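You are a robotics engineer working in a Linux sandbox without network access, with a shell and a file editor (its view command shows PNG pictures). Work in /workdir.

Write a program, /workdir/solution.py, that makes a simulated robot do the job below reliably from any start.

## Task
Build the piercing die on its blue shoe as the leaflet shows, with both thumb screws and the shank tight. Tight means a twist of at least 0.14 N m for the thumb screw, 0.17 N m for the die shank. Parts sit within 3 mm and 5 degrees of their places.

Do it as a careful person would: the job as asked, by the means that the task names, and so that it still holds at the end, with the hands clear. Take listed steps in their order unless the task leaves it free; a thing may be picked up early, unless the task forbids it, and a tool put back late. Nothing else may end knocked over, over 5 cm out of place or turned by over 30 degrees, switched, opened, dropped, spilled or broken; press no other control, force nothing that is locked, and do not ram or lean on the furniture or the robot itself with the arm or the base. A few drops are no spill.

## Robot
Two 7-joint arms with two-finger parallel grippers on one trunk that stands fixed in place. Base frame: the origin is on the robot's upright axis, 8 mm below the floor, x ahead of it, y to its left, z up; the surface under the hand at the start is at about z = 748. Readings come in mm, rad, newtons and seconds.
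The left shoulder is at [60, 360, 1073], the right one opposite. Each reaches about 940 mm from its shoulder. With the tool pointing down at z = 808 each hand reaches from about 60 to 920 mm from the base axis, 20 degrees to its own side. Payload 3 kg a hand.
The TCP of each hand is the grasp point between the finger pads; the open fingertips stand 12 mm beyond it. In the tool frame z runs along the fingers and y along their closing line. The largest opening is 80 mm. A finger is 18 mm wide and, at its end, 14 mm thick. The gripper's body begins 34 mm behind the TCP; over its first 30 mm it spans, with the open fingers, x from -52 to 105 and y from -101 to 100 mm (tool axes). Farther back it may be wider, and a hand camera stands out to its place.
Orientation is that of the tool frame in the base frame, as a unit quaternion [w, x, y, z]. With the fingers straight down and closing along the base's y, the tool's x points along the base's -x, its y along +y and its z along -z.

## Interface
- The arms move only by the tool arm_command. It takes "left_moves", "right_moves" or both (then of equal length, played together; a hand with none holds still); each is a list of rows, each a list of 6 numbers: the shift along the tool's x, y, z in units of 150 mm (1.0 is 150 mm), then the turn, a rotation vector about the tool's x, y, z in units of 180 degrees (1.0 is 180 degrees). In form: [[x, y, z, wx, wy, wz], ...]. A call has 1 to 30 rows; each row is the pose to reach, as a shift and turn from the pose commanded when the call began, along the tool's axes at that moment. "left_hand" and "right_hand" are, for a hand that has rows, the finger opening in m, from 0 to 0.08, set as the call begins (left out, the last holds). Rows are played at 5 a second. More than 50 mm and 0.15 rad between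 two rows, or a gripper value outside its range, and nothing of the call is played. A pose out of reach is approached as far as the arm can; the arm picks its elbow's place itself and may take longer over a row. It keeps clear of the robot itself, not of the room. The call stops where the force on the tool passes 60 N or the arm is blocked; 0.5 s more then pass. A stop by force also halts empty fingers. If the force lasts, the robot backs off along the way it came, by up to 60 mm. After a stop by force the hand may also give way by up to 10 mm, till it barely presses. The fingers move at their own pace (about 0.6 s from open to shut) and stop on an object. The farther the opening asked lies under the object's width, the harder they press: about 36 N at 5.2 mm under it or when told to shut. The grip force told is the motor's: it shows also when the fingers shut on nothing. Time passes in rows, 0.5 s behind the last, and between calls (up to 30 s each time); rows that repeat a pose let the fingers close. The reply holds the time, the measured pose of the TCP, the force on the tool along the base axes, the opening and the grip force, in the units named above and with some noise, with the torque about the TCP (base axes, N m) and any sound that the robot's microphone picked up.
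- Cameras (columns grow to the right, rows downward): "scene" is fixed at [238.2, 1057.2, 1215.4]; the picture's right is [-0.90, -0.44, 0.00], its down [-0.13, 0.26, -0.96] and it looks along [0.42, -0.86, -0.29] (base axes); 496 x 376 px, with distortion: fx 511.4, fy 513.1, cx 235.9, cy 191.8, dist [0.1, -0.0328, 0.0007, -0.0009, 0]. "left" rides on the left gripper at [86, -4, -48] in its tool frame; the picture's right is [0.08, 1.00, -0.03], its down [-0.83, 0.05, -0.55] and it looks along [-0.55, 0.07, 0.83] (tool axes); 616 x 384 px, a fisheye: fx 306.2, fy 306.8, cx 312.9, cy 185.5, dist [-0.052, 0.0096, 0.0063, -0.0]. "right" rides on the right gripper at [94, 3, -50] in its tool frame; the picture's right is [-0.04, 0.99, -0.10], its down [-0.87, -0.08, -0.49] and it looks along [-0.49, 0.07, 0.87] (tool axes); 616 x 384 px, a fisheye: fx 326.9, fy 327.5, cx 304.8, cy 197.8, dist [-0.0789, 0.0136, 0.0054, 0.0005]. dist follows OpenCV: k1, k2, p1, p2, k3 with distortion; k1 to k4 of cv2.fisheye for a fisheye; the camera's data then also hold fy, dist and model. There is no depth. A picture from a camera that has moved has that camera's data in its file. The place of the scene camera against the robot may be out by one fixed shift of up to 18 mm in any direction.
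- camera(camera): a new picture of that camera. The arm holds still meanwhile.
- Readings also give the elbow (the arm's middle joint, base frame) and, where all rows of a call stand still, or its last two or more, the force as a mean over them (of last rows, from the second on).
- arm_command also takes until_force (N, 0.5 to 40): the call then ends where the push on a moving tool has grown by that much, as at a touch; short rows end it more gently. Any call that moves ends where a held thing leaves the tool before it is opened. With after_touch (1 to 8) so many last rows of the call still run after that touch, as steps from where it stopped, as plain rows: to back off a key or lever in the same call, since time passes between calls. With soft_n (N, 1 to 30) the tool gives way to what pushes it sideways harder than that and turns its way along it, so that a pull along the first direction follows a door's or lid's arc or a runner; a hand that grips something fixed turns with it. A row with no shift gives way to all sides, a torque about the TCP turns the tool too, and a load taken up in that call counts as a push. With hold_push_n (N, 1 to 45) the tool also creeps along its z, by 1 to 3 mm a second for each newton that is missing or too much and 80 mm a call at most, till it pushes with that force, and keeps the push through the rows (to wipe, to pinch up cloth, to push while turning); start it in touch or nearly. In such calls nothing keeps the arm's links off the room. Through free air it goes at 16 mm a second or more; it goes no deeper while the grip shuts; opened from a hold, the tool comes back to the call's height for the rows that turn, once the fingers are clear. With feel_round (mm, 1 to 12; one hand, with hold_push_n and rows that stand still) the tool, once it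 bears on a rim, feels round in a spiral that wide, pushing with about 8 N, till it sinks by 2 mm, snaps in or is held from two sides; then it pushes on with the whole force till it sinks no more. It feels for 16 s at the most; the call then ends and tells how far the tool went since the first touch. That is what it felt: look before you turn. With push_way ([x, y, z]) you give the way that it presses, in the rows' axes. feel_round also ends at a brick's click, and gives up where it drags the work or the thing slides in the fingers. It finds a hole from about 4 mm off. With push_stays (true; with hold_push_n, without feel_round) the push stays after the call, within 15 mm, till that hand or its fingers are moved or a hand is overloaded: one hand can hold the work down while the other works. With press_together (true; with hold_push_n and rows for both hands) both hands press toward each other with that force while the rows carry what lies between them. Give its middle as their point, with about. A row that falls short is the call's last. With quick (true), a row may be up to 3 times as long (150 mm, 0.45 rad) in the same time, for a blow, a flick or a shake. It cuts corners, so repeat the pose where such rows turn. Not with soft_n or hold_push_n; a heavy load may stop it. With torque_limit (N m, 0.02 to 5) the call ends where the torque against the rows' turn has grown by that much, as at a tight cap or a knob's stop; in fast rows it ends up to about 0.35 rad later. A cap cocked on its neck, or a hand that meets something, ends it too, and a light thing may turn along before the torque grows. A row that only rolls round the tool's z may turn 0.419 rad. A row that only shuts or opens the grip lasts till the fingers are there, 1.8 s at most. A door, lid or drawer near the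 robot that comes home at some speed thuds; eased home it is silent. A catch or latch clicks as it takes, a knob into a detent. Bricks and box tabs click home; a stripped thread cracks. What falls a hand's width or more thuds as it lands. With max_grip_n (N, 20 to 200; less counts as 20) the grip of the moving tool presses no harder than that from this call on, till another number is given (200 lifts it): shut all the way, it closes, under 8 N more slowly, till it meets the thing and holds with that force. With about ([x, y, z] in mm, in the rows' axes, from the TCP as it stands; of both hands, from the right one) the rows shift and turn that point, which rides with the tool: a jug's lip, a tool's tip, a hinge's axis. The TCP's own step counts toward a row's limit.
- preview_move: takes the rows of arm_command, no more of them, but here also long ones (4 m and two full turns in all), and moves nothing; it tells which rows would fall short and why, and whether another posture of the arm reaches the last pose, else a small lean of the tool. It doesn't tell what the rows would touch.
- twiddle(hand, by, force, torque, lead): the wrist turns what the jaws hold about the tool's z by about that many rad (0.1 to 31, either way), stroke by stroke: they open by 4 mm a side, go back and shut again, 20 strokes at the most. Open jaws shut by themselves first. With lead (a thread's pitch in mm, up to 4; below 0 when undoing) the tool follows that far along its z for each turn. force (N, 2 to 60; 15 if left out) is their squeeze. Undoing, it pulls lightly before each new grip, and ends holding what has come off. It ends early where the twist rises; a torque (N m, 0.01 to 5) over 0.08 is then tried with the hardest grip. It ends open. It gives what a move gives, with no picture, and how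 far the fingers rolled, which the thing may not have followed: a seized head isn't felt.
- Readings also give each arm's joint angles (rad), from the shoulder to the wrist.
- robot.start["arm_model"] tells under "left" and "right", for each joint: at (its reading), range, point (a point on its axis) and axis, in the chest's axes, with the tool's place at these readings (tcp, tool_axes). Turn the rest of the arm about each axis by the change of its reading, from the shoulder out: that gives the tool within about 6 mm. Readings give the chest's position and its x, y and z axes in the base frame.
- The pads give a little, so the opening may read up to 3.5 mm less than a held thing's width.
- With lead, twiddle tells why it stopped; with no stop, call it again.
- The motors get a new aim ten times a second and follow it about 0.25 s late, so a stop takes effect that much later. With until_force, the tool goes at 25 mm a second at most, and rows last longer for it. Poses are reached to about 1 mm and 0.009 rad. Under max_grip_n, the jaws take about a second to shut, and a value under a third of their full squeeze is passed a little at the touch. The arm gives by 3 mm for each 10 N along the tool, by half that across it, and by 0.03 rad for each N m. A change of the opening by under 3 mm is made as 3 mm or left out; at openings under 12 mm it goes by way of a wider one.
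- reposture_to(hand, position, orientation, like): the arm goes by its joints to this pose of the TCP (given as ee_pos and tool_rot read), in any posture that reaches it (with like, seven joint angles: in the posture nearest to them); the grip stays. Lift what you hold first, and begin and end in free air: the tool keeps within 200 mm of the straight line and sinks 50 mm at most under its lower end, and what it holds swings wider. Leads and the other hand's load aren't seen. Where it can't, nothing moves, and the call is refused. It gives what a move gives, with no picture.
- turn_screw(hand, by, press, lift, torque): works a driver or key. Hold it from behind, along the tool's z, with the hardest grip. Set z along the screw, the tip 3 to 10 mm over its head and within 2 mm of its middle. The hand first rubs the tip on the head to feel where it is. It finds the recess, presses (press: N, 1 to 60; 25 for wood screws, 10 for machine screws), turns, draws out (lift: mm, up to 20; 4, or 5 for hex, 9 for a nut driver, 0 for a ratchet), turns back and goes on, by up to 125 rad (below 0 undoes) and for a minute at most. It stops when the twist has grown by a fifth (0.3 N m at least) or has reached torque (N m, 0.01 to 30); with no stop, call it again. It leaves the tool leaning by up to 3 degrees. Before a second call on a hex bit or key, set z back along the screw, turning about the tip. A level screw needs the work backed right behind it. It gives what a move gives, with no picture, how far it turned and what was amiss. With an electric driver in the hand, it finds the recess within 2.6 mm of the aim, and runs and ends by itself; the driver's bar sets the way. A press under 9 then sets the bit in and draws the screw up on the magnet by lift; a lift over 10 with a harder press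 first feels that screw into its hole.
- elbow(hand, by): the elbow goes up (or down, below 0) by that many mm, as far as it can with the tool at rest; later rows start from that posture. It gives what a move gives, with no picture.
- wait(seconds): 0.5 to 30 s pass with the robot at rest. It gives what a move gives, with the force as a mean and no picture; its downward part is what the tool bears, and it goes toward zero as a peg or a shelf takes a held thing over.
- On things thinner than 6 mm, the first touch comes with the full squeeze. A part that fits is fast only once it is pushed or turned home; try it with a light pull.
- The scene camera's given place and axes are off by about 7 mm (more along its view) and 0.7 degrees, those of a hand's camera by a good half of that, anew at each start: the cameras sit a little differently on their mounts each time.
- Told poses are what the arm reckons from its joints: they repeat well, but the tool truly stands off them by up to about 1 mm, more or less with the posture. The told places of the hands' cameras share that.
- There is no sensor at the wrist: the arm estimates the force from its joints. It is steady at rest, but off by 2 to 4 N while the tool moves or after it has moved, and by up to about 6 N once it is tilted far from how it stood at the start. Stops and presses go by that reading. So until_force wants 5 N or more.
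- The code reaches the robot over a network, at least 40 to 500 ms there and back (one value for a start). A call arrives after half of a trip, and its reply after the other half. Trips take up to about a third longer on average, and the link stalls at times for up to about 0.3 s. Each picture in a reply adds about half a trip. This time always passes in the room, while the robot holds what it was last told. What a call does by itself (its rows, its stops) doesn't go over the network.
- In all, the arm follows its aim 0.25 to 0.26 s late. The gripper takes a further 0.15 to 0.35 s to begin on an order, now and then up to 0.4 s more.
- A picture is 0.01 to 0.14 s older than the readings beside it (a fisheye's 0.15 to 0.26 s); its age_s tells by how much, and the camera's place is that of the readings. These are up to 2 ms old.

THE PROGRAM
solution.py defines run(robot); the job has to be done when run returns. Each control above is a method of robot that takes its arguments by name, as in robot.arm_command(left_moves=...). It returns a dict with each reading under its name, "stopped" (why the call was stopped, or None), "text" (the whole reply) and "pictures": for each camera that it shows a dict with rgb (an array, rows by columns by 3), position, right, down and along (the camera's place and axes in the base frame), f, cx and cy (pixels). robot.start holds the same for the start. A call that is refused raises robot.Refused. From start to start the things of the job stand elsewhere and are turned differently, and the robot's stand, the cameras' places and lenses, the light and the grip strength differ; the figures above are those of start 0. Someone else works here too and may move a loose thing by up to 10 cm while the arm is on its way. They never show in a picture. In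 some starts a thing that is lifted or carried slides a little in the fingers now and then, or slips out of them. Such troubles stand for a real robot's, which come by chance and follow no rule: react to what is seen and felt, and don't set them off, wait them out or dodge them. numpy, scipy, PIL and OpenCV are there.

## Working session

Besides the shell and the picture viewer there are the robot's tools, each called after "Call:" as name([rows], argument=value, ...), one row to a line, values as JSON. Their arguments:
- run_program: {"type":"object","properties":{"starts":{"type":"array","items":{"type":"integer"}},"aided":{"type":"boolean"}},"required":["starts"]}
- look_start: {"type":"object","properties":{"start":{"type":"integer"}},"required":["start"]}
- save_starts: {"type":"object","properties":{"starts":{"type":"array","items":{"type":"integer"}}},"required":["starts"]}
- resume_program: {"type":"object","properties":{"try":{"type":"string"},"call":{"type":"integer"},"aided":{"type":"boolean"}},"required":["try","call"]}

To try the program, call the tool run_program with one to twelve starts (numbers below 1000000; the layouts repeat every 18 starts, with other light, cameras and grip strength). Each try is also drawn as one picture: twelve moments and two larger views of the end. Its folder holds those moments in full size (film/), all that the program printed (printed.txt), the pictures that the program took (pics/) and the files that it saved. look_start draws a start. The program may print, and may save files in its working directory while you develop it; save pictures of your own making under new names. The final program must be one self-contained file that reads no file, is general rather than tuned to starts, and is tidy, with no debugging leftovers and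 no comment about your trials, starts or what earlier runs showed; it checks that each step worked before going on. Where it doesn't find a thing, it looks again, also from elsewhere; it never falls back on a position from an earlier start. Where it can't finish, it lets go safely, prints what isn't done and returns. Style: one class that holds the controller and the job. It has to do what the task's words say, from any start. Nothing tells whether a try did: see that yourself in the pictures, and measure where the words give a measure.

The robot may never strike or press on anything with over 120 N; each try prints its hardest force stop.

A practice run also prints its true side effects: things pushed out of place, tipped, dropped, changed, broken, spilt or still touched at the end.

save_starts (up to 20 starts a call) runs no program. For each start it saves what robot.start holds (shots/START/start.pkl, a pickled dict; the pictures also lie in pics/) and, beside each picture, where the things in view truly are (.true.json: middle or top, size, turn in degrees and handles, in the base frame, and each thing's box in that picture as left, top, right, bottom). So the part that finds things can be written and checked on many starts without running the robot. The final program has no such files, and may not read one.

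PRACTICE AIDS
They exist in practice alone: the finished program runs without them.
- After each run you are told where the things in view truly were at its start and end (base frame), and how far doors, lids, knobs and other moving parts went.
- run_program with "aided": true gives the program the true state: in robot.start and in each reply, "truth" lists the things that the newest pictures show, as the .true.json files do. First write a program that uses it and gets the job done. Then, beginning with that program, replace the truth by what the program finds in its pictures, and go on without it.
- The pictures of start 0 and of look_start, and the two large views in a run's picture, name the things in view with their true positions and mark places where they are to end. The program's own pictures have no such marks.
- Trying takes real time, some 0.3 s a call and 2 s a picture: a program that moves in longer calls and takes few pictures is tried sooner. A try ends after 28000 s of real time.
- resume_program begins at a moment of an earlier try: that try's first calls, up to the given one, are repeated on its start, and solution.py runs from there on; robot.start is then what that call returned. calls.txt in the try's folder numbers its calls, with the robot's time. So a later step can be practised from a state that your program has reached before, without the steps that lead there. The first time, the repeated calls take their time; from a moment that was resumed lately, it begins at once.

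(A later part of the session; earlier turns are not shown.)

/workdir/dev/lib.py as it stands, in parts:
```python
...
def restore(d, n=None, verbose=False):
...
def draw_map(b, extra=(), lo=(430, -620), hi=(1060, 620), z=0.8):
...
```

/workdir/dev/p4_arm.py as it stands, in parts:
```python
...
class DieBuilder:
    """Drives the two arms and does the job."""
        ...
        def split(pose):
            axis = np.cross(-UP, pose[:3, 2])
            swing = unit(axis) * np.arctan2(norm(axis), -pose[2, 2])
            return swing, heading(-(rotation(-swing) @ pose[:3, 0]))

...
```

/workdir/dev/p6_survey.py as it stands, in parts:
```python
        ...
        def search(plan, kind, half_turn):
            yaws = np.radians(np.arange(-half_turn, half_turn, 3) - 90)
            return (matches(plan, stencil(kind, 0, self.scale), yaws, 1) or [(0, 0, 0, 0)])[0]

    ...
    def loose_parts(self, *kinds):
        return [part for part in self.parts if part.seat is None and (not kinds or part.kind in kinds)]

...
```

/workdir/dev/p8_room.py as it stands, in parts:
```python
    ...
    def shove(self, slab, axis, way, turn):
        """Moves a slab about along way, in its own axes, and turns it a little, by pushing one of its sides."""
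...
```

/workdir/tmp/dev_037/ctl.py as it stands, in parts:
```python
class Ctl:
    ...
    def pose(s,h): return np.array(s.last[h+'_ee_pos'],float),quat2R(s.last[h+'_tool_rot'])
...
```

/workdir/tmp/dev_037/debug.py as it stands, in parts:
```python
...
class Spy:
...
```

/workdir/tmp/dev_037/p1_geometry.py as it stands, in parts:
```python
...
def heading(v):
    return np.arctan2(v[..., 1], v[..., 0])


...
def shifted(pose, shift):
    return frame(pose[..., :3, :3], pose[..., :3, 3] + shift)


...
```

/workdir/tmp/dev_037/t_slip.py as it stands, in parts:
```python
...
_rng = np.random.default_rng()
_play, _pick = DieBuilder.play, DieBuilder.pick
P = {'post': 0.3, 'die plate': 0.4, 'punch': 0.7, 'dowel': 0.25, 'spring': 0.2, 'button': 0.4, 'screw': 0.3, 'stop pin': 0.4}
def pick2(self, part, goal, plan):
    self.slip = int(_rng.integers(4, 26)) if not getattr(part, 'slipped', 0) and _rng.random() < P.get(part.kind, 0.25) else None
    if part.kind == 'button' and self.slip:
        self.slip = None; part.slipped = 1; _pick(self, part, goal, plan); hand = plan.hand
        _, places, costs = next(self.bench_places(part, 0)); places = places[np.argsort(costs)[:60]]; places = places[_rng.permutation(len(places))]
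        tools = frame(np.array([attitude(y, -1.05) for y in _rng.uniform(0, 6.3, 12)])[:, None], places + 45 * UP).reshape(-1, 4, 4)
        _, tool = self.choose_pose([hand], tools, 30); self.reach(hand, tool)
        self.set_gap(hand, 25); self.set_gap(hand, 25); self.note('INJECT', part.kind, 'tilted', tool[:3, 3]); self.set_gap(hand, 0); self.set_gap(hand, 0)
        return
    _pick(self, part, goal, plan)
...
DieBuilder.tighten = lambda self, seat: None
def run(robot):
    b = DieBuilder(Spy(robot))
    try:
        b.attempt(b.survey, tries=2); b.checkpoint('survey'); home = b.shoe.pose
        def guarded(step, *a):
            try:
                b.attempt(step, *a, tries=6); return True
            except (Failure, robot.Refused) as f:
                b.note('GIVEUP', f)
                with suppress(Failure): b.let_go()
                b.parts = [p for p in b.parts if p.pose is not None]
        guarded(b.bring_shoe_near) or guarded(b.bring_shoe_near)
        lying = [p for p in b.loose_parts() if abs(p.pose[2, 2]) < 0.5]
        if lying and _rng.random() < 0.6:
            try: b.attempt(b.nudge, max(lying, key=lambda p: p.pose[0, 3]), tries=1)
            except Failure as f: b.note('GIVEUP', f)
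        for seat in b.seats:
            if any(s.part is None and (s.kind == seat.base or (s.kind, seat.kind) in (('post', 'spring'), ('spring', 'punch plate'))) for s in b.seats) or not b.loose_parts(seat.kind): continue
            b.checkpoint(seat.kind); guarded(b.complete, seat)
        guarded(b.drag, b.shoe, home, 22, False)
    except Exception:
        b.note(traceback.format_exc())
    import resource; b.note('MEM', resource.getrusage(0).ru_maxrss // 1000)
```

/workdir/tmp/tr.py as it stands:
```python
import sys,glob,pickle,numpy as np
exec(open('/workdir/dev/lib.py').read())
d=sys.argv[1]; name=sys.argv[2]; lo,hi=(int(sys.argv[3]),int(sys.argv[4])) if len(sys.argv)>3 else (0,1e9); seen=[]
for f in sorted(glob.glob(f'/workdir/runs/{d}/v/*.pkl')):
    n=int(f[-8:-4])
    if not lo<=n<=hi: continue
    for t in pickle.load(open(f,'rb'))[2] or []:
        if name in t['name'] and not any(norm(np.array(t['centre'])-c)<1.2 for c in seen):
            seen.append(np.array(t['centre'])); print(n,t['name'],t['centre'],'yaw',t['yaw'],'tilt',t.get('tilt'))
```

```bash
cd /workdir; python - <<'E'
s=open('dev/t_slip.py').read()
s=s[:s.index('def run(robot):')]+'''def run(robot):
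    DieBuilder(Spy(robot)).run()
'''
s=s.replace("P = {'post': 0.3, 'die plate': 0.4, 'punch': 0.7, 'dowel': 0.25, 'spring': 0.2, 'button': 0.4, 'screw': 0.3, 'stop pin': 0.4}","P = {'post': 0.3, 'die plate': 0.3, 'punch': 0.3, 'dowel': 0.3, 'spring': 0.3, 'button': 0.2, 'screw': 0.3, 'stop pin': 0.5}")
s=s.replace("if part.kind == 'button' and self.slip:","if part.kind == 'button' and self.slip and _rng.random() < 0.4:")
s+="DieBuilder.straighten = lambda self, seat: None\n"
open('dev/t_slip.py','w').write(s)
E
./build.sh t_slip.py; awk 'length>120' <(cat dev/p[1-9]*.py | grep -v -E '^\s*self\.(note|checkpoint)\(')
```

```text
2431 solution.py
```

Call:
run_program(starts=[345,346,347,348,349,350,351,352,353], aided=true)

```text
start 345: the program ran to its end; ended at 3257 s after 2152 calls; force stops 0; side effects: pd screw0 on the floor; picture: runs/038_start345/film.png
truly, at the start (base frame, mm): dowel pin middle [724.0, 238.0, 773.0], turned 41.0 degrees; guide post middle [768.0, 219.0, 809.0], turned 32.0 degrees; dowel pin middle [715.0, 195.0, 773.0], turned 64.0 degrees; guide post middle [757.0, 168.0, 809.0], turned -56.0 degrees; die plate middle [626.0, -261.0, 757.0], turned -125.0 degrees; die button middle [597.0, 51.0, 757.0], turned -37.0 degrees; die button middle [712.0, -232.0, 757.0], turned -109.0 degrees; stripper plate middle [478.0, -424.0, 755.0], turned -99.0 degrees; lift spring middle [572.0, -21.0, 780.0], turned -81.0 degrees; lift spring middle [655.0, -45.0, 780.0], turned 48.0 degrees; punch plate middle [750.0, -373.0, 756.0], turned 75.0 degrees; headed punch middle [705.0, 151.0, 775.0], turned -174.0 degrees; headed punch middle [696.0, 108.0, 775.0], turned -88.0 degrees; top plate middle [591.0, -477.0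, 755.0], turned 103.0 degrees; stop pin middle [538.0, -139.0, 767.0], turned -93.0 degrees; thumb screw middle [658.0, -148.0, 760.0], turned -132.0 degrees
truly, at the end (base frame, mm): guide post middle [768.0, 219.0, 809.0], turned 32.0 degrees; guide post middle [757.0, 168.0, 809.0], turned -56.0 degrees; die plate middle [619.0, -107.0, 780.0], turned -88.0 degrees; stripper plate middle [619.0, -108.0, 792.0], turned -88.0 degrees; lift spring middle [529.0, -316.0, 780.0], turned -110.0 degrees; lift spring middle [695.0, 41.0, 780.0], turned 55.0 degrees; punch plate middle [750.0, -373.0, 756.0], turned 75.0 degrees; headed punch middle [705.0, 151.0, 775.0], turned -174.0 degrees; headed punch middle [696.0, 108.0, 775.0], turned -88.0 degrees; top plate middle [591.0, -477.0, 755.0], turned 103.0 degrees; stop pin middle [655.0, -106.0, 779.0], turned -131.0 degrees; thumb screw middle [871.0, -34.0, 760.0], turned -9.0 degrees; die shank middle [761.0, 8.0, 761.0], turned 42.0 degrees
At 193 s: the spring slipped out of the fingers; trying again.
At 308 s: the button is no longer where it was; trying again.
At 596 s: the dowel slipped out of the fingers; trying again.
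At 1005 s: the stripper slipped out of the fingers; trying again.
At 1152 s: the screw slipped out of the fingers; trying again.
At 1448 s: the screw is not found; trying again.
At 1746 s: the screw is not found; trying again.
At 2047 s: the screw is not found; trying again.
At 2344 s: the screw is not found; trying again.
At 2643 s: the screw is not found; trying again.
At 2952 s: the screw is not found; trying again.
Stopped: the screw is not found. Not done: screw, screw, post, post, spring, spring, punch plate, punch, punch, top plate, shank.

start 346: the program ran to its end; ended at 6282 s after 3967 calls; force stops 0; side effects: pd post1 on the floor; pd shoe was pushed out of place; picture: runs/038_start346/film.png
truly, at the start (base frame, mm): dowel pin middle [780.0, 324.0, 770.0], turned -110.0 degrees; guide post middle [811.0, 376.0, 807.0], turned -100.0 degrees; dowel pin middle [798.0, 283.0, 770.0], turned 33.0 degrees; guide post middle [831.0, 327.0, 807.0], turned 104.0 degrees; die plate middle [874.0, -353.0, 754.0], turned 55.0 degrees; die button middle [656.0, -120.0, 754.0], turned 134.0 degrees; die button middle [679.0, 274.0, 754.0], turned 0.0 degrees; stripper plate middle [669.0, -425.0, 752.0], turned -112.0 degrees; lift spring middle [757.0, 123.0, 777.0], turned -87.0 degrees; lift spring middle [717.0, -316.0, 777.0], turned -6.0 degrees; punch plate middle [727.0, -159.0, 753.0], turned 98.0 degrees; headed punch middle [763.0, 366.0, 772.0], turned 1.0 degrees; headed punch middle [815.0, 241.0, 772.0], turned -160.0 degrees; top plate middle [862.0, -180.0, 752.0], turned -95.0 degrees; stop pin middle [819.0, -136.0, 765.0], turned 148.0 degrees; thumb screw middle [708.0, 23.0, 757.0], turned 10.0 degrees
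truly, at the end (base frame, mm): dowel pin middle [753.0, -5.0, 778.0], turned -101.0 degrees; guide post middle [707.0, 68.0, 807.0], turned -119.0 degrees; guide post middle [438.0, 320.0, 14.0], turned 165.0 degrees; die plate middle [728.0, 14.0, 777.0], turned 112.0 degrees; stripper plate middle [729.0, 14.0, 790.0], turned -68.0 degrees; lift spring middle [724.0, 474.0, 758.0], turned -78.0 degrees; lift spring middle [717.0, -316.0, 777.0], turned -6.0 degrees; punch plate middle [711.0, -222.0, 753.0], turned 45.0 degrees; headed punch middle [764.0, 366.0, 772.0], turned 1.0 degrees; headed punch middle [815.0, 241.0, 772.0], turned -160.0 degrees; top plate middle [820.0, -223.0, 752.0], turned -95.0 degrees; stop pin middle [763.0, 29.0, 776.0], turned 121.0 degrees; thumb screw middle [725.0, -17.0, 794.0], turned 76.0 degrees; thumb screw middle [732.0, 46.0, 794.0], turned 136.0 degrees; die shank middle [651.0, -85.0, 758.0], turned 90.0 degrees
At 184 s: the spring slipped out of the fingers; trying again.
At 266 s: the shank slipped out of the fingers; trying again.
At 612 s: the dowel slipped out of the fingers; trying again.
At 1164 s: the top plate is still in the way; trying again.
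At 1213 s: the post slipped out of the fingers; trying again.
At 1408 s: the post is not felt in its seat; trying again.
At 1962 s: the post is not found; trying again.
At 2431 s: the post is no longer where it was; trying again.
At 2950 s: the post is not found; trying again.
At 3947 s: the post is not found; trying again.
At 4455 s: the post is not found; trying again.
At 4925 s: the post is no longer where it was; trying again.
At 5401 s: the fingers did not get the post; trying again.
At 5758 s: the post is no longer where it was; trying again.
Stopped: the post is not found. Not done: post, spring, spring, punch plate, punch, punch, top plate, shank.

start 347: the program ran to its end; ended at 2371 s after 1283 calls; force stops 0; side effects: none; picture: runs/038_start347/film.png
truly, at the start (base frame, mm): dowel pin middle [825.0, 298.0, 764.0], turned -17.0 degrees; guide post middle [870.0, 276.0, 802.0], turned 115.0 degrees; dowel pin middle [802.0, 209.0, 764.0], turned -8.0 degrees; guide post middle [856.0, 224.0, 802.0], turned 176.0 degrees; die plate middle [609.0, -359.0, 748.0], turned 42.0 degrees; die button middle [758.0, 101.0, 748.0], turned -82.0 degrees; die button middle [701.0, 69.0, 748.0], turned -56.0 degrees; stripper plate middle [621.0, -193.0, 745.0], turned -177.0 degrees; lift spring middle [621.0, 28.0, 772.0], turned -170.0 degrees; lift spring middle [692.0, -179.0, 772.0], turned 40.0 degrees; punch plate middle [813.0, -274.0, 747.0], turned 108.0 degrees; headed punch middle [813.0, 253.0, 766.0], turned 170.0 degrees; headed punch middle [790.0, 164.0, 766.0], turned -25.0 degrees; top plate middle [715.0, -41.0, 746.0], turned 91.0 degrees; stop pin middle [625.0, -121.0, 759.0], turned -134.0 degrees; thumb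 screw middle [675.0, 381.0, 751.0], turned 98.0 degrees
truly, at the end (base frame, mm): dowel pin middle [841.0, 18.0, 772.0], turned -30.0 degrees; guide post middle [824.0, -68.0, 802.0], turned 102.0 degrees; dowel pin middle [849.0, -46.0, 772.0], turned -35.0 degrees; guide post middle [868.0, 42.0, 802.0], turned 169.0 degrees; die plate middle [845.0, -14.0, 772.0], turned 68.0 degrees; die button middle [848.0, -6.0, 772.0], turned 118.0 degrees; die button middle [841.0, -23.0, 772.0], turned -58.0 degrees; stripper plate middle [845.0, -14.0, 785.0], turned -112.0 degrees; lift spring middle [868.0, 41.0, 795.0], turned -161.0 degrees; lift spring middle [824.0, -68.0, 795.0], turned -162.0 degrees; punch plate middle [846.0, -12.0, 833.0], turned 68.0 degrees; headed punch middle [843.0, -21.0, 818.0], turned -121.0 degrees; headed punch middle [850.0, -4.0, 818.0], turned -31.0 degrees; top plate middle [846.0, -12.0, 846.0], turned 68.0 degrees; thumb screw middle [871.0, 6.0, 787.0], turned 107.0 degrees; thumb screw middle [820.0, -35.0, 787.0], turned -157.0 degrees
At 231 s: the button slipped out of the fingers; trying again.
At 638 s: the die plate is no longer where it was; trying again.
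At 1385 s: the spring slipped out of the fingers; trying again.
At 1566 s: the punch slipped out of the fingers; trying again.
At 1856 s: the punch is not in its seat; trying again.
At 2121 s: the top plate slipped out of the fingers; trying again.
The die is built, with both thumb screws and the shank tight.

start 348: the program ran to its end; ended at 3859 s after 2536 calls; force stops 0; side effects: pd shank on the floor; pd shoe was pushed out of place; picture: runs/038_start348/film.png
truly, at the start (base frame, mm): dowel pin middle [645.0, 462.0, 769.0], turned 171.0 degrees; guide post middle [694.0, 452.0, 806.0], turned 60.0 degrees; dowel pin middle [646.0, 323.0, 769.0], turned 75.0 degrees; guide post middle [695.0, 398.0, 806.0], turned 93.0 degrees; die plate middle [672.0, 108.0, 752.0], turned 92.0 degrees; die button middle [487.0, 510.0, 752.0], turned 82.0 degrees; die button middle [641.0, -39.0, 752.0], turned 143.0 degrees; stripper plate middle [692.0, -126.0, 750.0], turned 55.0 degrees; lift spring middle [612.0, 49.0, 776.0], turned -26.0 degrees; lift spring middle [521.0, 279.0, 776.0], turned 4.0 degrees; punch plate middle [853.0, -87.0, 751.0], turned -101.0 degrees; headed punch middle [646.0, 369.0, 771.0], turned 76.0 degrees; headed punch middle [645.0, 415.0, 771.0], turned -102.0 degrees; top plate middle [821.0, -249.0, 750.0], turned 14.0 degrees; stop pin middle [565.0, 236.0, 763.0], turned -1.0 degrees; thumb screw middle [830.0, 338.0, 755.0], turned -93.0 degrees
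truly, at the end (base frame, mm): guide post middle [702.0, 27.0, 806.0], turned 29.0 degrees; dowel pin middle [686.0, 115.0, 776.0], turned 65.0 degrees; guide post middle [702.0, 145.0, 806.0], turned 72.0 degrees; die plate middle [702.0, 86.0, 776.0], turned 90.0 degrees; stripper plate middle [702.0, 86.0, 789.0], turned 90.0 degrees; lift spring middle [702.0, 145.0, 800.0], turned -137.0 degrees; lift spring middle [702.0, 26.0, 800.0], turned 142.0 degrees; punch plate middle [702.0, 85.0, 838.0], turned 90.0 degrees; headed punch middle [679.0, 153.0, 773.0], turned 4.0 degrees; headed punch middle [702.0, 95.0, 822.0], turned -132.0 degrees; top plate middle [821.0, -249.0, 750.0], turned 14.0 degrees; stop pin middle [740.0, 86.0, 775.0], turned 60.0 degrees; thumb screw middle [686.0, 58.0, 791.0], turned -101.0 degrees; thumb screw middle [718.0, 114.0, 791.0], turned 138.0 degrees; die shank middle [272.0, -45.0, 17.0], turned -127.0 degrees; drilled pin board middle [675.0, 393.0, 756.0], turned -89.0 degrees
At 170 s: the die plate is no longer where it was; trying again.
At 214 s: the die plate is still in the way; trying again.
At 572 s: the button slipped out of the fingers; trying again.
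At 619 s: the button slipped out of the fingers; trying again.
At 716 s: the stop pin slipped out of the fingers; trying again.
At 1048 s: the screw slipped out of the fingers; trying again.
At 1182 s: the screw slipped out of the fingers; trying again.
At 1279 s: the screw slipped out of the fingers; trying again.
At 1430 s: the post slipped out of the fingers; trying again.
At 1563 s: the spring slipped out of the fingers; trying again.
At 1670 s: the spring slipped out of the fingers; trying again.
At 1981 s: the punch slipped out of the fingers; trying again.
At 2223 s: the punch is no longer where it was; trying again.
At 2271 s: the punch is no longer where it was; trying again.
At 2311 s: the punch is no longer where it was; trying again.
At 2694 s: the punch is no longer where it was; trying again.
At 3263 s: the punch is no longer where it was; trying again.
At 3550 s: the punch is no longer where it was; trying again.
Stopped: the punch is no longer where it was. Not done: punch, top plate, shank.

start 349: the program ran to its end; ended at 2388 s after 1452 calls; force stops 0; side effects: none; picture: runs/038_start349/film.png
truly, at the start (base frame, mm): dowel pin middle [733.0, 287.0, 756.0], turned 121.0 degrees; guide post middle [782.0, 292.0, 792.0], turned -47.0 degrees; dowel pin middle [760.0, 201.0, 756.0], turned -173.0 degrees; guide post middle [797.0, 242.0, 792.0], turned 77.0 degrees; die plate middle [596.0, -363.0, 740.0], turned -124.0 degrees; die button middle [625.0, 225.0, 740.0], turned -44.0 degrees; die button middle [643.0, -166.0, 740.0], turned 128.0 degrees; stripper plate middle [651.0, -13.0, 738.0], turned -60.0 degrees; lift spring middle [569.0, -288.0, 763.0], turned 18.0 degrees; lift spring middle [581.0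, -146.0, 763.0], turned 168.0 degrees; punch plate middle [849.0, -302.0, 739.0], turned 93.0 degrees; headed punch middle [773.0, 159.0, 758.0], turned 22.0 degrees; headed punch middle [747.0, 244.0, 758.0], turned -102.0 degrees; top plate middle [730.0, -329.0, 738.0], turned -51.0 degrees; stop pin middle [610.0, -88.0, 751.0], turned -53.0 degrees; thumb screw middle [563.0, 292.0, 743.0], turned 48.0 degrees
truly, at the end (base frame, mm): guide post middle [781.0, 21.0, 793.0], turned -73.0 degrees; guide post middle [860.0, -60.0, 793.0], turned -70.0 degrees; die plate middle [819.0, -19.0, 763.0], turned -46.0 degrees; stripper plate middle [819.0, -19.0, 776.0], turned -46.0 degrees; lift spring middle [860.0, -61.0, 786.0], turned 33.0 degrees; lift spring middle [780.0, 21.0, 786.0], turned -178.0 degrees; punch plate middle [822.0, -19.0, 823.0], turned 134.0 degrees; headed punch middle [828.0, -26.0, 808.0], turned 124.0 degrees; headed punch middle [815.0, -13.0, 808.0], turned -126.0 degrees; top plate middle [822.0, -19.0, 835.0], turned -46.0 degrees; stop pin middle [845.0, 7.0, 762.0], turned -127.0 degrees; thumb screw middle [811.0, 11.0, 778.0], turned -3.0 degrees; thumb screw middle [828.0, -50.0, 778.0], turned -175.0 degrees; die shank middle [822.0, -19.0, 855.0], turned -84.0 degrees
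At 443 s: the dowel slipped out of the fingers; trying again.
At 545 s: the die plate slipped out of the fingers; trying again.
At 797 s: no grip serves the stop pin as it lies; trying again.
At 862 s: the stop pin slipped out of the fingers; trying again.
At 1039 s: the stripper slipped out of the fingers; trying again.
At 1199 s: the screw slipped out of the fingers; trying again.
At 1377 s: the post slipped out of the fingers; trying again.
At 1897 s: the punch does not find its seat; trying again.
At 1981 s: no grip serves the punch as it lies; trying again.
At 2121 s: the top plate slipped out of the fingers; trying again.
The die is built, with both thumb screws and the shank tight.

start 350: the program ran to its end; ended at 2006 s after 1033 calls; force stops 0; side effects: none; picture: runs/038_start350/film.png
truly, at the start (base frame, mm): dowel pin middle [765.0, 271.0, 765.0], turned -94.0 degrees; guide post middle [800.0, 407.0, 804.0], turned 4.0 degrees; dowel pin middle [749.0, 411.0, 765.0], turned -104.0 degrees; guide post middle [806.0, 352.0, 804.0], turned 159.0 degrees; die plate middle [699.0, -208.0, 749.0], turned 123.0 degrees; die button middle [548.0, 77.0, 749.0], turned 46.0 degrees; die button middle [743.0, -89.0, 749.0], turned -144.0 degrees; stripper plate middle [602.0, -356.0, 746.0], turned 95.0 degrees; lift spring middle [825.0, -101.0, 773.0], turned 85.0 degrees; lift spring middle [559.0, 282.0, 773.0], turned 78.0 degrees; punch plate middle [623.0, -27.0, 748.0], turned 97.0 degrees; headed punch middle [754.0, 365.0, 768.0], turned -161.0 degrees; headed punch middle [759.0, 318.0, 768.0], turned 151.0 degrees; top plate middle [875.0, -194.0, 747.0], turned 160.0 degrees; stop pin middle [596.0, 130.0, 760.0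], turned 3.0 degrees; thumb screw middle [672.0, 115.0, 752.0], turned 30.0 degrees
truly, at the end (base frame, mm): dowel pin middle [812.0, 136.0, 775.0], turned -113.0 degrees; guide post middle [780.0, 53.0, 804.0], turned -37.0 degrees; guide post middle [842.0, 154.0, 804.0], turned 139.0 degrees; die plate middle [810.0, 103.0, 773.0], turned 58.0 degrees; stripper plate middle [810.0, 103.0, 786.0], turned 58.0 degrees; lift spring middle [780.0, 53.0, 797.0], turned 91.0 degrees; lift spring middle [842.0, 154.0, 797.0], turned 65.0 degrees; punch plate middle [812.0, 104.0, 836.0], turned 58.0 degrees; top plate middle [812.0, 104.0, 849.0], turned -122.0 degrees; stop pin middle [844.0, 83.0, 772.0], turned 42.0 degrees; thumb screw middle [782.0, 87.0, 790.0], turned -81.0 degrees; die shank middle [812.0, 104.0, 870.0], turned -111.0 degrees
At 400 s: the dowel slipped out of the fingers; trying again.
At 983 s: the screw slipped out of the fingers; trying again.
At 1598 s: the punch slipped out of the fingers; trying again.
The die is built, with both thumb screws and the shank tight.

start 351: the program ran to its end; ended at 1894 s after 1168 calls; force stops 0; side effects: none; picture: runs/038_start351/film.png
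truly, at the start (base frame, mm): dowel pin middle [719.0, 310.0, 766.0], turned -101.0 degrees; guide post middle [768.0, 309.0, 804.0], turned -111.0 degrees; dowel pin middle [727.0, 265.0, 766.0], turned -97.0 degrees; guide post middle [778.0, 256.0, 804.0], turned -13.0 degrees; die plate middle [567.0, -59.0, 750.0], turned 72.0 degrees; die button middle [874.0, -37.0, 750.0], turned 53.0 degrees; die button middle [656.0, 24.0, 750.0], turned 2.0 degrees; stripper plate middle [636.0, -417.0, 748.0], turned -158.0 degrees; lift spring middle [584.0, -238.0, 773.0], turned -119.0 degrees; lift spring middle [683.0, -73.0, 773.0], turned -51.0 degrees; punch plate middle [679.0, -205.0, 749.0], turned 86.0 degrees; headed punch middle [735.0, 220.0, 768.0], turned -93.0 degrees; headed punch middle [743.0, 175.0, 768.0], turned -65.0 degrees; top plate middle [839.0, -347.0, 748.0], turned -149.0 degrees; stop pin middle [672.0, 365.0, 761.0], turned -94.0 degrees; thumb screw middle [611.0, 321.0, 753.0], turned -99.0 degrees
truly, at the end (base frame, mm): guide post middle [780.0, -30.0, 804.0], turned -54.0 degrees; dowel pin middle [774.0, 58.0, 774.0], turned -125.0 degrees; guide post middle [793.0, 86.0, 804.0], turned -28.0 degrees; die plate middle [786.0, 28.0, 773.0], turned 83.0 degrees; stripper plate middle [786.0, 27.0, 787.0], turned -97.0 degrees; lift spring middle [780.0, -30.0, 797.0], turned 175.0 degrees; lift spring middle [792.0, 85.0, 797.0], turned -26.0 degrees; punch plate middle [787.0, 28.0, 835.0], turned 83.0 degrees; headed punch middle [788.0, 38.0, 819.0], turned -83.0 degrees; top plate middle [787.0, 28.0, 847.0], turned -97.0 degrees; thumb screw middle [768.0, 1.0, 788.0], turned -177.0 degrees; die shank middle [787.0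, 28.0, 868.0], turned -152.0 degrees
At 689 s: the stop pin slipped out of the fingers; trying again.
At 777 s: the stripper slipped out of the fingers; trying again.
At 960 s: the post slipped out of the fingers; trying again.
At 1216 s: the spring slipped out of the fingers; trying again.
At 1389 s: the punch plate slipped out of the fingers; trying again.
The die is built, with both thumb screws and the shank tight.

start 352: the program ran to its end; ended at 2641 s after 1557 calls; force stops 1, the hardest at 60 N; side effects: none; picture: runs/038_start352/film.png
truly, at the start (base frame, mm): dowel pin middle [820.0, 189.0, 768.0], turned -56.0 degrees; guide post middle [856.0, 157.0, 805.0], turned -32.0 degrees; dowel pin middle [797.0, 151.0, 768.0], turned -164.0 degrees; guide post middle [830.0, 112.0, 805.0], turned 36.0 degrees; die plate middle [555.0, -431.0, 753.0], turned 43.0 degrees; die button middle [535.0, -267.0, 753.0], turned -2.0 degrees; die button middle [662.0, -151.0, 753.0], turned 142.0 degrees; stripper plate middle [744.0, -330.0, 750.0], turned 137.0 degrees; lift spring middle [610.0, -1.0, 776.0], turned 64.0 degrees; lift spring middle [639.0, -37.0, 776.0], turned 52.0 degrees; punch plate middle [621.0, -330.0, 752.0], turned -50.0 degrees; headed punch middle [775.0, 112.0, 771.0], turned -160.0 degrees; headed punch middle [752.0, 73.0, 771.0], turned 96.0 degrees; top plate middle [802.0, -450.0, 751.0], turned 4.0 degrees; stop pin middle [549.0, -135.0, 763.0], turned -90.0 degrees; thumb screw middle [696.0, -74.0, 756.0], turned 71.0 degrees
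truly, at the end (base frame, mm): guide post middle [737.0, -189.0, 805.0], turned -79.0 degrees; guide post middle [782.0, -84.0, 805.0], turned 10.0 degrees; die plate middle [759.0, -138.0, 776.0], turned 66.0 degrees; stripper plate middle [759.0, -138.0, 788.0], turned 67.0 degrees; lift spring middle [781.0, -84.0, 798.0], turned 45.0 degrees; lift spring middle [737.0, -190.0, 798.0], turned 28.0 degrees; punch plate middle [759.0, -136.0, 835.0], turned -112.0 degrees; top plate middle [759.0, -136.0, 848.0], turned 68.0 degrees; thumb screw middle [735.0, -157.0, 791.0], turned 149.0 degrees; die shank middle [759.0, -136.0, 869.0], turned 59.0 degrees
At 251 s: the button slipped out of the fingers; trying again.
At 297 s: the spring slipped out of the fingers; trying again.
At 340 s: the screw slipped out of the fingers; trying again.
At 490 s: the dowel slipped out of the fingers; trying again.
At 594 s: the left arm met something on its way; trying again.
At 615 s: the left arm met something on its way; trying again.
At 636 s: the left arm met something on its way; trying again.
At 657 s: the left arm met something on its way; trying again.
At 1042 s: no grip serves the screw as it lies; trying again.
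At 1086 s: the screw slipped out of the fingers; trying again.
At 1396 s: the post slipped out of the fingers; trying again.
At 1423 s: the post is no longer where it was; trying again.
At 1448 s: the post is no longer where it was; trying again.
At 1808 s: the spring slipped out of the fingers; trying again.
At 1878 s: the spring slipped out of the fingers; trying again.
At 2086 s: the punch slipped out of the fingers; trying again.
At 2186 s: the punch does not find its seat; trying again.
At 2291 s: the punch is not in its seat; trying again.
The die is built, with both thumb screws and the shank tight.

start 353: the program ran to its end; ended at 4168 s after 1961 calls; force stops 0; side effects: pd shoe was pushed out of place; picture: runs/038_start353/film.png
truly, at the start (base frame, mm): dowel pin middle [778.0, 356.0, 767.0], turned 84.0 degrees; guide post middle [827.0, 349.0, 804.0], turned -34.0 degrees; dowel pin middle [782.0, 266.0, 767.0], turned 122.0 degrees; guide post middle [829.0, 296.0, 804.0], turned -77.0 degrees; die plate middle [671.0, 33.0, 751.0], turned -7.0 degrees; die button middle [707.0, -100.0, 751.0], turned -177.0 degrees; die button middle [869.0, -103.0, 751.0], turned 170.0 degrees; stripper plate middle [645.0, -374.0, 749.0], turned 114.0 degrees; lift spring middle [656.0, 110.0, 774.0], turned 156.0 degrees; lift spring middle [579.0, -194.0, 774.0], turned 168.0 degrees; punch plate middle [839.0, -249.0, 750.0], turned -161.0 degrees; headed punch middle [783.0, 221.0, 770.0], turned -52.0 degrees; headed punch middle [780.0, 311.0, 770.0], turned -163.0 degrees; top plate middle [687.0, -217.0, 749.0], turned -107.0 degrees; stop pin middle [644.0, 233.0, 762.0], turned -20.0 degrees; thumb screw middle [762.0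, 126.0, 754.0], turned -175.0 degrees
truly, at the end (base frame, mm): dowel pin middle [713.0, 6.0, 775.0], turned 50.0 degrees; guide post middle [915.0, 44.0, 751.0], turned 129.0 degrees; dowel pin middle [718.0, 69.0, 775.0], turned 122.0 degrees; guide post middle [747.0, 85.0, 804.0], turned -94.0 degrees; die plate middle [716.0, 37.0, 774.0], turned -124.0 degrees; stripper plate middle [715.0, 38.0, 787.0], turned 56.0 degrees; lift spring middle [656.0, 110.0, 774.0], turned 156.0 degrees; lift spring middle [579.0, -194.0, 774.0], turned 168.0 degrees; punch plate middle [839.0, -249.0, 750.0], turned -161.0 degrees; headed punch middle [784.0, 222.0, 770.0], turned -52.0 degrees; headed punch middle [780.0, 312.0, 770.0], turned -163.0 degrees; top plate middle [687.0, -217.0, 749.0], turned -107.0 degrees; stop pin middle [746.0, 17.0, 773.0], turned -3.0 degrees; thumb screw middle [687.0, 23.0, 789.0], turned -56.0 degrees; thumb screw middle [744.0, 52.0, 789.0], turned 76.0 degrees; die shank middle [757.0, -368.0, 756.0], turned -135.0 degrees
At 276 s: the fingers did not get the shank; trying again.
At 394 s: the screw slipped out of the fingers; trying again.
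At 1055 s: the shoe does not slide to its place; trying again.
At 1609 s: the shoe does not slide to its place; trying again.
At 1821 s: the dowel slipped out of the fingers; trying again.
At 2065 s: the button slipped out of the fingers; trying again.
At 2112 s: the button is no longer where it was; trying again.
At 2484 s: the screw slipped out of the fingers; trying again.
At 2741 s: the post slipped out of the fingers; trying again.
At 2907 s: no hand gets at the post; trying again.
At 2948 s: no hand gets at the post; trying again.
At 2989 s: no hand gets at the post; trying again.
At 3357 s: no hand gets at the post; trying again.
At 3395 s: no hand gets at the post; trying again.
At 3708 s: no hand gets at the post; trying again.
At 3743 s: no hand gets at the post; trying again.
At 3777 s: no hand gets at the post; trying again.
At 4064 s: no hand gets at the post; trying again.
At 4096 s: no hand gets at the post; trying again.
Stopped: no hand gets at the post. Not done: post, spring, spring, punch plate, punch, punch, top plate, shank.
```

```bash
cd /workdir; echo 345; ./ev 038_start345 0 4000 | grep -E "INJECT screw" ; python tmp/tr.py 038_start345 "thumb screw" | tail -4; echo 346; ./ev 038_start346 0 900 | grep -E "post" | head; python tmp/tr.py 038_start346 "guide post" | tail -4; echo 348;  python tmp/tr.py 038_start348 "die shank"; ./ev 038_start348 0 1300 | grep -E "INJECT|shank"; echo 352; grep -E "leant|stopped|Stopped" runs/038_start352/trace.txt | grep -v "until_force\|feel_round" | cut -c1-330 | head -6
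```

```text
345
[720] INJECT screw [635 -83 862] 66
6 thumb screw [658.0, -148.0, 760.0] yaw -132.0 tilt 90
58 thumb screw [871.0, -34.0, 760.0] yaw -9.0 tilt 90
219 thumb screw [654.0, -364.0, 757.0] yaw -1.0 tilt 78
726 thumb screw [862.0, -18.0, 17.0] yaw -38.0 tilt 78
346
[693] confirm post 0.83 [0.8 0.83] [831 326 863] [ 0.5 -0.15 -0. ]
[696] confirm post 0.85 [0.8 0.83 0.89] [831 326 863] [ 0.02 -0.01 0.18]
[706] INJECT post [712 78 933] 80
[707] FAILURE the post slipped out of the fingers
[827] found post 0.43 [706 67 881 ] 1.00 23 IN SEAT
[834] FAILURE the post is not felt in its seat
6 guide post [831.0, 327.0, 807.0] yaw 104.0 tilt 0
712 guide post [438.0, 320.0, 14.0] yaw 165.0 tilt 90
1453 guide post [707.0, 66.0, 845.0] yaw -119.0 tilt 0
1460 guide post [707.0, 68.0, 807.0] yaw -119.0 tilt 0
348
[89] found shank 0.65 [513 436 757] 0.00 0 
[383] INJECT button tilted [ 665 -209 789]
[679] INJECT screw [588 206 845] 88
[807] INJECT screw [542 407 860] 98
[887] INJECT post [694 386 935] 82
[979] INJECT spring [702 145 942] 140
[1043] INJECT spring [701 26 942] 140
[1230] INJECT punch [695 112 924] 135
352
353 arm_command {'left_moves': 7} t657.0 [647.1, -25.0, 783.0] F[0.1, 0.8, 1.6] M[-0.11, -0.12, -0.1] gap 79.5 0.2 q7 -1.077 stopped in row 5 (left hand): the force on the tool passed its limit at 60 N (the readings are from after the stop); the commanded pose is now the measured one
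625 arm_command {'right_moves': 6} t1086.5 [663.4, 118.0, 799.0] F[0.1, -0.1, -2.9] M[-0.07, 0.1, -0.2] gap 36.3 0.1 q7 -1.684 stopped in row 6 (right hand): the held thing left the tool; the commanded pose is now the measured one
1063 arm_command {'left_moves': 24} t1808.3 [632.4, 3.1, 937.4] F[-0.6, 1.5, 2.0] M[-0.2, -0.07, 0.01] gap 0.0 48.6 q7 -0.52 heard: thud, thud | stopped in row 14 (left hand): the held thing left the tool; the commanded pose is now the measured one
```

```bash
cd /workdir; for r in runs/038_*; do echo $r $(tail -1 $r/log.txt | cut -c1-24) $(stat -c %y $r/film.png | cut -c12-19); done; for r in runs/037_start33[67]; do echo $r $(tail -1 $r/log.txt | cut -c1-24); done; awk 'NR%400==0{print $1,$2,$3}' runs/038_start346/log.txt | head -20 | tr '\n' ' '; free -m; ps aux --sort=-%cpu | head -4 | cut -c1-150
```

```text
runs/038_start345 [2148 t3248 r2874] FAILU 00:00:00
runs/038_start346 [3963 t6274 r5157] FAILU 00:00:00
runs/038_start347 [1281 t2366 r2698] SLID 00:00:00
runs/038_start348 [2532 t3851 r3873] FAILU 00:00:00
runs/038_start349 [1450 t2381 r2635] SLID 00:00:00
runs/038_start350 [1031 t2000 r2059] SLID 00:00:00
runs/038_start351 [1166 t1889 r2162] SLID 00:00:00
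runs/038_start352 [1555 t2636 r3109] SLID 00:00:00
runs/038_start353 [1957 t4131 r3683] FAILU 00:00:00
runs/037_start336 [1151 t1927 r2124] MEM 2
runs/037_start337 [2656 t4857 r3954] MEM 3
[509 t897 r881] [949 t1571 r1499] [1259 t2078 r1935] [1601 t2624 r2424] [1957 t3189 r2871] [2331 t3765 r3362] [2653 t4258 r3754] [2973 t4740 r4126] [3294 t5252 r4496] [3699 t5849 r4893]                total        used        free      shared  buff/cache   available
Mem:            3983         412        2597          13        1269        3571
Swap:              0           0           0
USER       PID %CPU %MEM    VSZ   RSS TTY      STAT START   TIME COMMAND
agent    19663  7.6  0.0   5960  3212 ?        S    05:22   0:00 bash /dev/fd/3
root         1  0.5  0.3  67148 15060 ?        S<Ll Jan04  10:29 /process_api --firecracker-init --addr 0.0.0.0:2024 --max-ws-buffer-size 32768 --bloc
```

```bash
cd /workdir; ./ev 038_start352 270 375 "plan|UNREACH"; awk '$1>=316 && $1<=356' runs/038_start352/trace.txt | grep -v preview | cut -c1-260 | grep -E "lean|arm touch|F\[[^]]*[0-9][0-9]\." | head -6; echo; W=100 ./ev 038_start353 230 1100 "located|SLID|push |site" | grep -v confirm | awk 'NR<=14 || /SLID|FAIL|site/' ; grep -E "shoved|rubbed" runs/038_start353/log.txt | cut -c1-90 | head -8
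```

```text
[273] confirm dowel 0.74 [0.74 0.69] [819 188 788 ] [ 1.25 -0.07 -0.37]
[273] plan dowel left 1.04 [-2.23 0. -2.51] [-0. -0.26 -0.97] [ 0.08 -0.25 -0.97]
[276] confirm dowel 0.72 [0.72 0.71 0.67] [819 188 787] [-0.03 -0.02 -0.03]
[287] INJECT dowel [684 11 867 ] 85
[288] FAILURE the dowel slipped out of the fingers
[296] found dowel 0.68 [691 20 748] 0.00 0 
[308] confirm dowel 0.67 [0.54 0.76] [797 149 787] [ 1.25 -0.11 -0.64]
[308] plan dowel left 1.13 [-1.15 0. -2.77] [ 0.25 -0.29 -0.92] [ 0.11 -0.37 -0.92]
[311] confirm dowel 0.67 [0.54 0.76 0.65] [797 149 787] [-0. -0.06 -0.38]
[329] SEATED dowel 0.84 4.22 2.51 [(4.3)]
[339] relay? dowel None ((8.76), (4.92))
[341] FAILURE the left arm met something on its way
[343] relay? dowel None ((8.76), (4.92))
[345] FAILURE the left arm met something on its way
[347] relay? dowel None ((8.76), (4.92))
[349] FAILURE the left arm met something on its way
[351] relay? dowel None ((8.76), (4.92))
[353] FAILURE the left arm met something on its way
[355] relay? dowel None ((8.76), (4.92))
[361] found dowel 0.61 [715 50 748] 0.00 0 
[361] confirm dowel 0.81 [0.84 0.83] [715 50 748] [-0.03 0.02 0. ]
[361] plan dowel left 3.85 [-11 0. 9.04] [ 0.08 0.1 -0.99] [ 0. 0.13 -0.99]
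[364] confirm dowel 0.81 [0.85 0.81 0.85] [691 19 748] [ 0.14 -0.28 0. ]
[372] set down dowel [695 314 748] [ 0.42 -0.21 -0.2 ]
324 arm_command {'left_moves': 15, 'hold_push_n': 12, 'push_way': [0.4877947431934839, -0.08852415670971298, 0.8684582673863133]} t547.6 [634.3, -55.9, 798.2] F[-1.9, -0.4, 12.9] M[-0.12, -0.03, 0.06] gap 6.3 63.0 q7 -0.298 
325 arm_command {'left_moves': 15, 'hold_push_n': 20, 'push_way': [0.4920751190582613, -0.08953515187585234, 0.8659362180798111]} t551.2 [634.0, -55.3, 795.5] F[-0.5, 3.0, 18.3] M[-0.31, 0.0, 0.08] gap 6.3 62.9 q7 -0.304 
335 arm_command {'left_moves': 7, 'hold_push_n': 15, 'push_way': [0.10662602899510597, -0.10515598025482524, 0.9887229691664807]} t566.0 [634.6, -56.5, 811.9] F[-2.8, 1.4, 14.4] M[-0.02, -0.19, 0.04] gap 0.0 47.8 q7 -0.401 
336 arm_command {'left_moves': 7, 'hold_push_n': 30, 'push_way': [0.10825315775212033, -0.11034897988728805, 0.9879799372834092]} t568.0 [634.9, -56.8, 811.8] F[-4.8, 2.1, 31.2] M[-0.01, -0.13, 0.04] gap 0.0 47.8 q7 -0.401 
337 arm_command {'left_moves': 7, 'hold_push_n': 44, 'push_way': [0.1146143858641807, -0.11511144784122536, 0.9867182460707178]} t570.0 [634.6, -57.6, 807.6] F[-3.5, 0.6, 44.9] M[0.14, -0.04, 0.06] gap 0.0 47.7 q7 -0.396 
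341 arm_command {'left_moves': 15} t593.8 [649.7, -27.3, 782.0] F[-1.5, 2.0, 24.6] M[-0.33, -0.08, 0.01] gap 79.2 0.0 q7 -1.075 

[233] located shoe [-2.39 0.68 0. ] 0.10
[233] push shove (np.int64(1), array([ 17, -116, -0. ]))
[233] push rub (array([ 17, -116, -0. ]),)
[250] located shoe [-2.13 0.49 -0.03] -0.02
[250] push shove (np.int64(1), array([ 17, -114, -0. ]))
[250] push rub (array([ 17, -114, -0. ]),)
[267] located shoe [-2.81 0.94 0.01] 0.05
[267] push shove (np.int64(1), array([ 16, -111, -0. ]))
[267] push rub (array([ 16, -111, -0. ]),)
[284] located shoe [-0.88 0.21 -0.33] 0.15
[284] push shove (np.int64(1), array([ 15, -110, 0. ]))
[284] push rub (array([ 15, -110, 0. ]),)
[301] located shoe [-0.87 -0.05 0.19] 0.05
[301] push shove (np.int64(1), array([ 14, -110, 0. ]))
[482] SLID shoe [ 13 -107 0. ] -0.76
[482] FAILURE the shoe does not slide to its place
[484] site shoe [-100 50 0.] [711 38 767]
[776] SLID shoe [ 9.08 -85 0. ] 0.38
[776] FAILURE the shoe does not slide to its place
[778] site shoe [-80 40 0.] [707 39 767]
[818] SLID shoe [ 4.09 -7.32 -0. ] 0.37
[884] FAILURE the dowel slipped out of the fingers
[1018] FAILURE the button slipped out of the fingers
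[1032] FAILURE the button is no longer where it was
[196 t445 r410] rubbed [10.5 -5.1 27.6]
[225 t500 r448] rubbed [16.1 -6.5 33.9]
[242 t533 r472] rubbed [11.5 -4.3 29.8]
[259 t566 r495] rubbed [15.3 -7.7 31.6]
[276 t601 r521] rubbed [10.9 -5.  28.7]
[293 t640 r549] rubbed [10.1 -5.2 29.2]
[310 t678 r575] rubbed [11.2 -4.7 28.3]
[327 t716 r602] rubbed [12.4 -4.1 30.9]
```

```bash
cd /workdir; awk '$1>=337 && $1<=358' runs/038_start352/trace.txt | grep -v preview | cut -c1-330 | sed "s/'push_way': \[[^]]*\]//" | head -16; cat > tmp/t57.py <<'E'
exec(open('/workdir/dev/lib.py').read())
b=restore('runs/038_start353',250); b.note=print
class Done(Exception): pass
def reach(*a): raise Done
b.reach=reach
try: b.shove(b.shoe,1,np.array([17,-114,0.]),0)
except Failure as e: print(e)
except Done: pass
print(b.shoe.pose[:3,3],np.degrees(heading(b.shoe.pose[:3,1])),{h:len(u) for h,u in b.unreached.items()})
cv2.imwrite('tmp/c.png',draw_map(b,lo=(500,-450),hi=(1100,500),z=0.7))
E
python tmp/t57.py
```

```text
337 arm_command {'left_moves': 7, 'hold_push_n': 44, } t570.0 [634.6, -57.6, 807.6] F[-3.5, 0.6, 44.9] M[0.14, -0.04, 0.06] gap 0.0 47.7 q7 -0.396 
338 arm_command {'left_moves': 4} t571.4 [631.8, -53.6, 823.4] F[-0.9, 1.2, 2.5] M[-0.02, -0.09, -0.01] gap 0.0 48.2 q7 -0.408 
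339 arm_command {'left_moves': 1, 'left_hand': 0.08} t572.7 [631.7, -53.7, 823.4] F[-0.9, 1.1, 2.3] M[0.0, -0.08, -0.01] gap 79.5 0.1 q7 -0.408 
341 arm_command {'left_moves': 15} t593.8 [649.7, -27.3, 782.0] F[-1.5, 2.0, 24.6] M[-0.33, -0.08, 0.01] gap 79.2 0.0 q7 -1.075 
342 arm_command {'left_moves': 3} t595.0 [647.7, -25.4, 798.2] F[-0.9, 0.9, 0.8] M[0.02, -0.12, -0.13] gap 79.5 0.0 q7 -1.093 
343 arm_command {'left_moves': 1, 'left_hand': 0.08} t595.8 [647.6, -25.5, 798.1] F[-0.9, 0.9, 0.7] M[0.02, -0.13, -0.14] gap 79.5 0.1 q7 -1.093 
345 arm_command {'left_moves': 7} t614.9 [649.5, -27.5, 782.1] F[-2.8, 1.3, 23.3] M[-0.34, -0.29, -0.11] gap 79.2 0.0 q7 -1.077 
346 arm_command {'left_moves': 3} t616.2 [648.2, -25.4, 798.0] F[0.4, 0.4, 0.3] M[0.03, 0.1, -0.11] gap 79.5 0.0 q7 -1.096 
347 arm_command {'left_moves': 1, 'left_hand': 0.08} t616.9 [648.2, -25.6, 798.1] F[0.4, 0.6, 0.0] M[0.02, 0.1, -0.1] gap 79.5 0.1 q7 -1.096 
349 arm_command {'left_moves': 7} t636.1 [649.9, -27.3, 782.0] F[-2.7, 3.9, 22.1] M[-0.49, -0.16, -0.08] gap 79.2 0.0 q7 -1.08 
350 arm_command {'left_moves': 3} t637.3 [648.3, -25.7, 798.2] F[-0.8, -0.4, 1.3] M[0.03, 0.07, -0.14] gap 79.5 0.0 q7 -1.089 
351 arm_command {'left_moves': 1, 'left_hand': 0.08} t638.1 [648.2, -25.7, 798.1] F[-0.9, -0.4, 1.6] M[0.03, 0.05, -0.15] gap 79.5 0.1 q7 -1.091 
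353 arm_command {'left_moves': 7} t657.0 [647.1, -25.0, 783.0] F[0.1, 0.8, 1.6] M[-0.11, -0.12, -0.1] gap 79.5 0.2 q7 -1.077 stopped in row 5 (left hand): the force on the tool passed its limit at 60 N (the readings are from after the stop); the commanded pose is now the measured one
354 arm_command {'left_moves': 4} t658.4 [647.7, -24.5, 823.4] F[-2.1, -0.6, 1.0] M[0.06, -0.15, -0.17] gap 79.5 0.0 q7 -1.107 
355 arm_command {'left_moves': 1, 'left_hand': 0.08} t659.2 [647.5, -24.7, 823.2] F[-2.2, -0.6, 0.9] M[0.08, -0.15, -0.18] gap 79.5 0.0 q7 -1.107 
357 arm_command {'left_moves': 7} t679.3 [651.8, -30.4, 795.2] F[-0.9, -0.2, 2.3] M[0.01, -0.07, -0.14] gap 79.5 0.1 q7 -1.093 
no hand gets to [868. -44. 775.]
[821.27 -13.93 768.13] -33.44131858314774 {'left': 1, 'right': 0}
```

View /workdir/tmp/c.png

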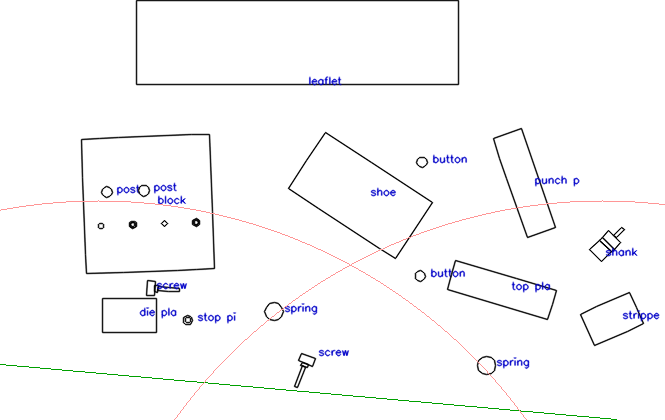

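```bash
cd /workdir; cat >> tmp/t57.py <<'E'
for p in b.loose_parts('button'): p.pose=shifted(p.pose,(-300,-300,0))
try: b.shove(b.shoe,1,np.array([17,-114,0.]),0)
except Failure as e: print(e)
except Done: pass
E
python tmp/t57.py | tail -1; python - <<'E'
import re,glob,collections
out=collections.defaultdict(list)
for f in glob.glob('runs/03[78]_*/trace.txt'):
    L=open(f).read().split('\n')
    for a,b in zip(L,L[1:]):
        m=re.search(r"_moves': 7, 'hold_push_n': (\d+), 'push_way': \[[^]]*\]\} t\S+ \[(.*?)\].* gap 0\.",a); n=re.search(r"_moves': (\d)\} t\S+ \[(.*?)\]",b)
        if m and n: out[m.group(1),n.group(1)].append(round(eval(n.group(2))[2]-eval(m.group(2))[2]))
for k in sorted(out): print(k,sorted(out[k]))
E
```

```text
no hand gets to [868. -44. 775.]
('15', '4') [29, 29, 29, 29, 30, 30, 30, 30, 30, 30, 30, 31, 31, 31, 31, 31, 31, 31, 31, 31, 31, 31, 31, 31, 32, 32, 32, 32, 32, 32, 32, 32, 32, 32, 32, 32, 32, 32, 33, 33, 33, 33, 33, 33, 33, 33, 33, 33, 34, 34, 34, 35, 40]
('30', '4') [21, 22, 22, 24]
('44', '4') [11, 11, 12, 13, 13, 15, 16, 16, 16, 17]
('45', '4') [11, 12]
```

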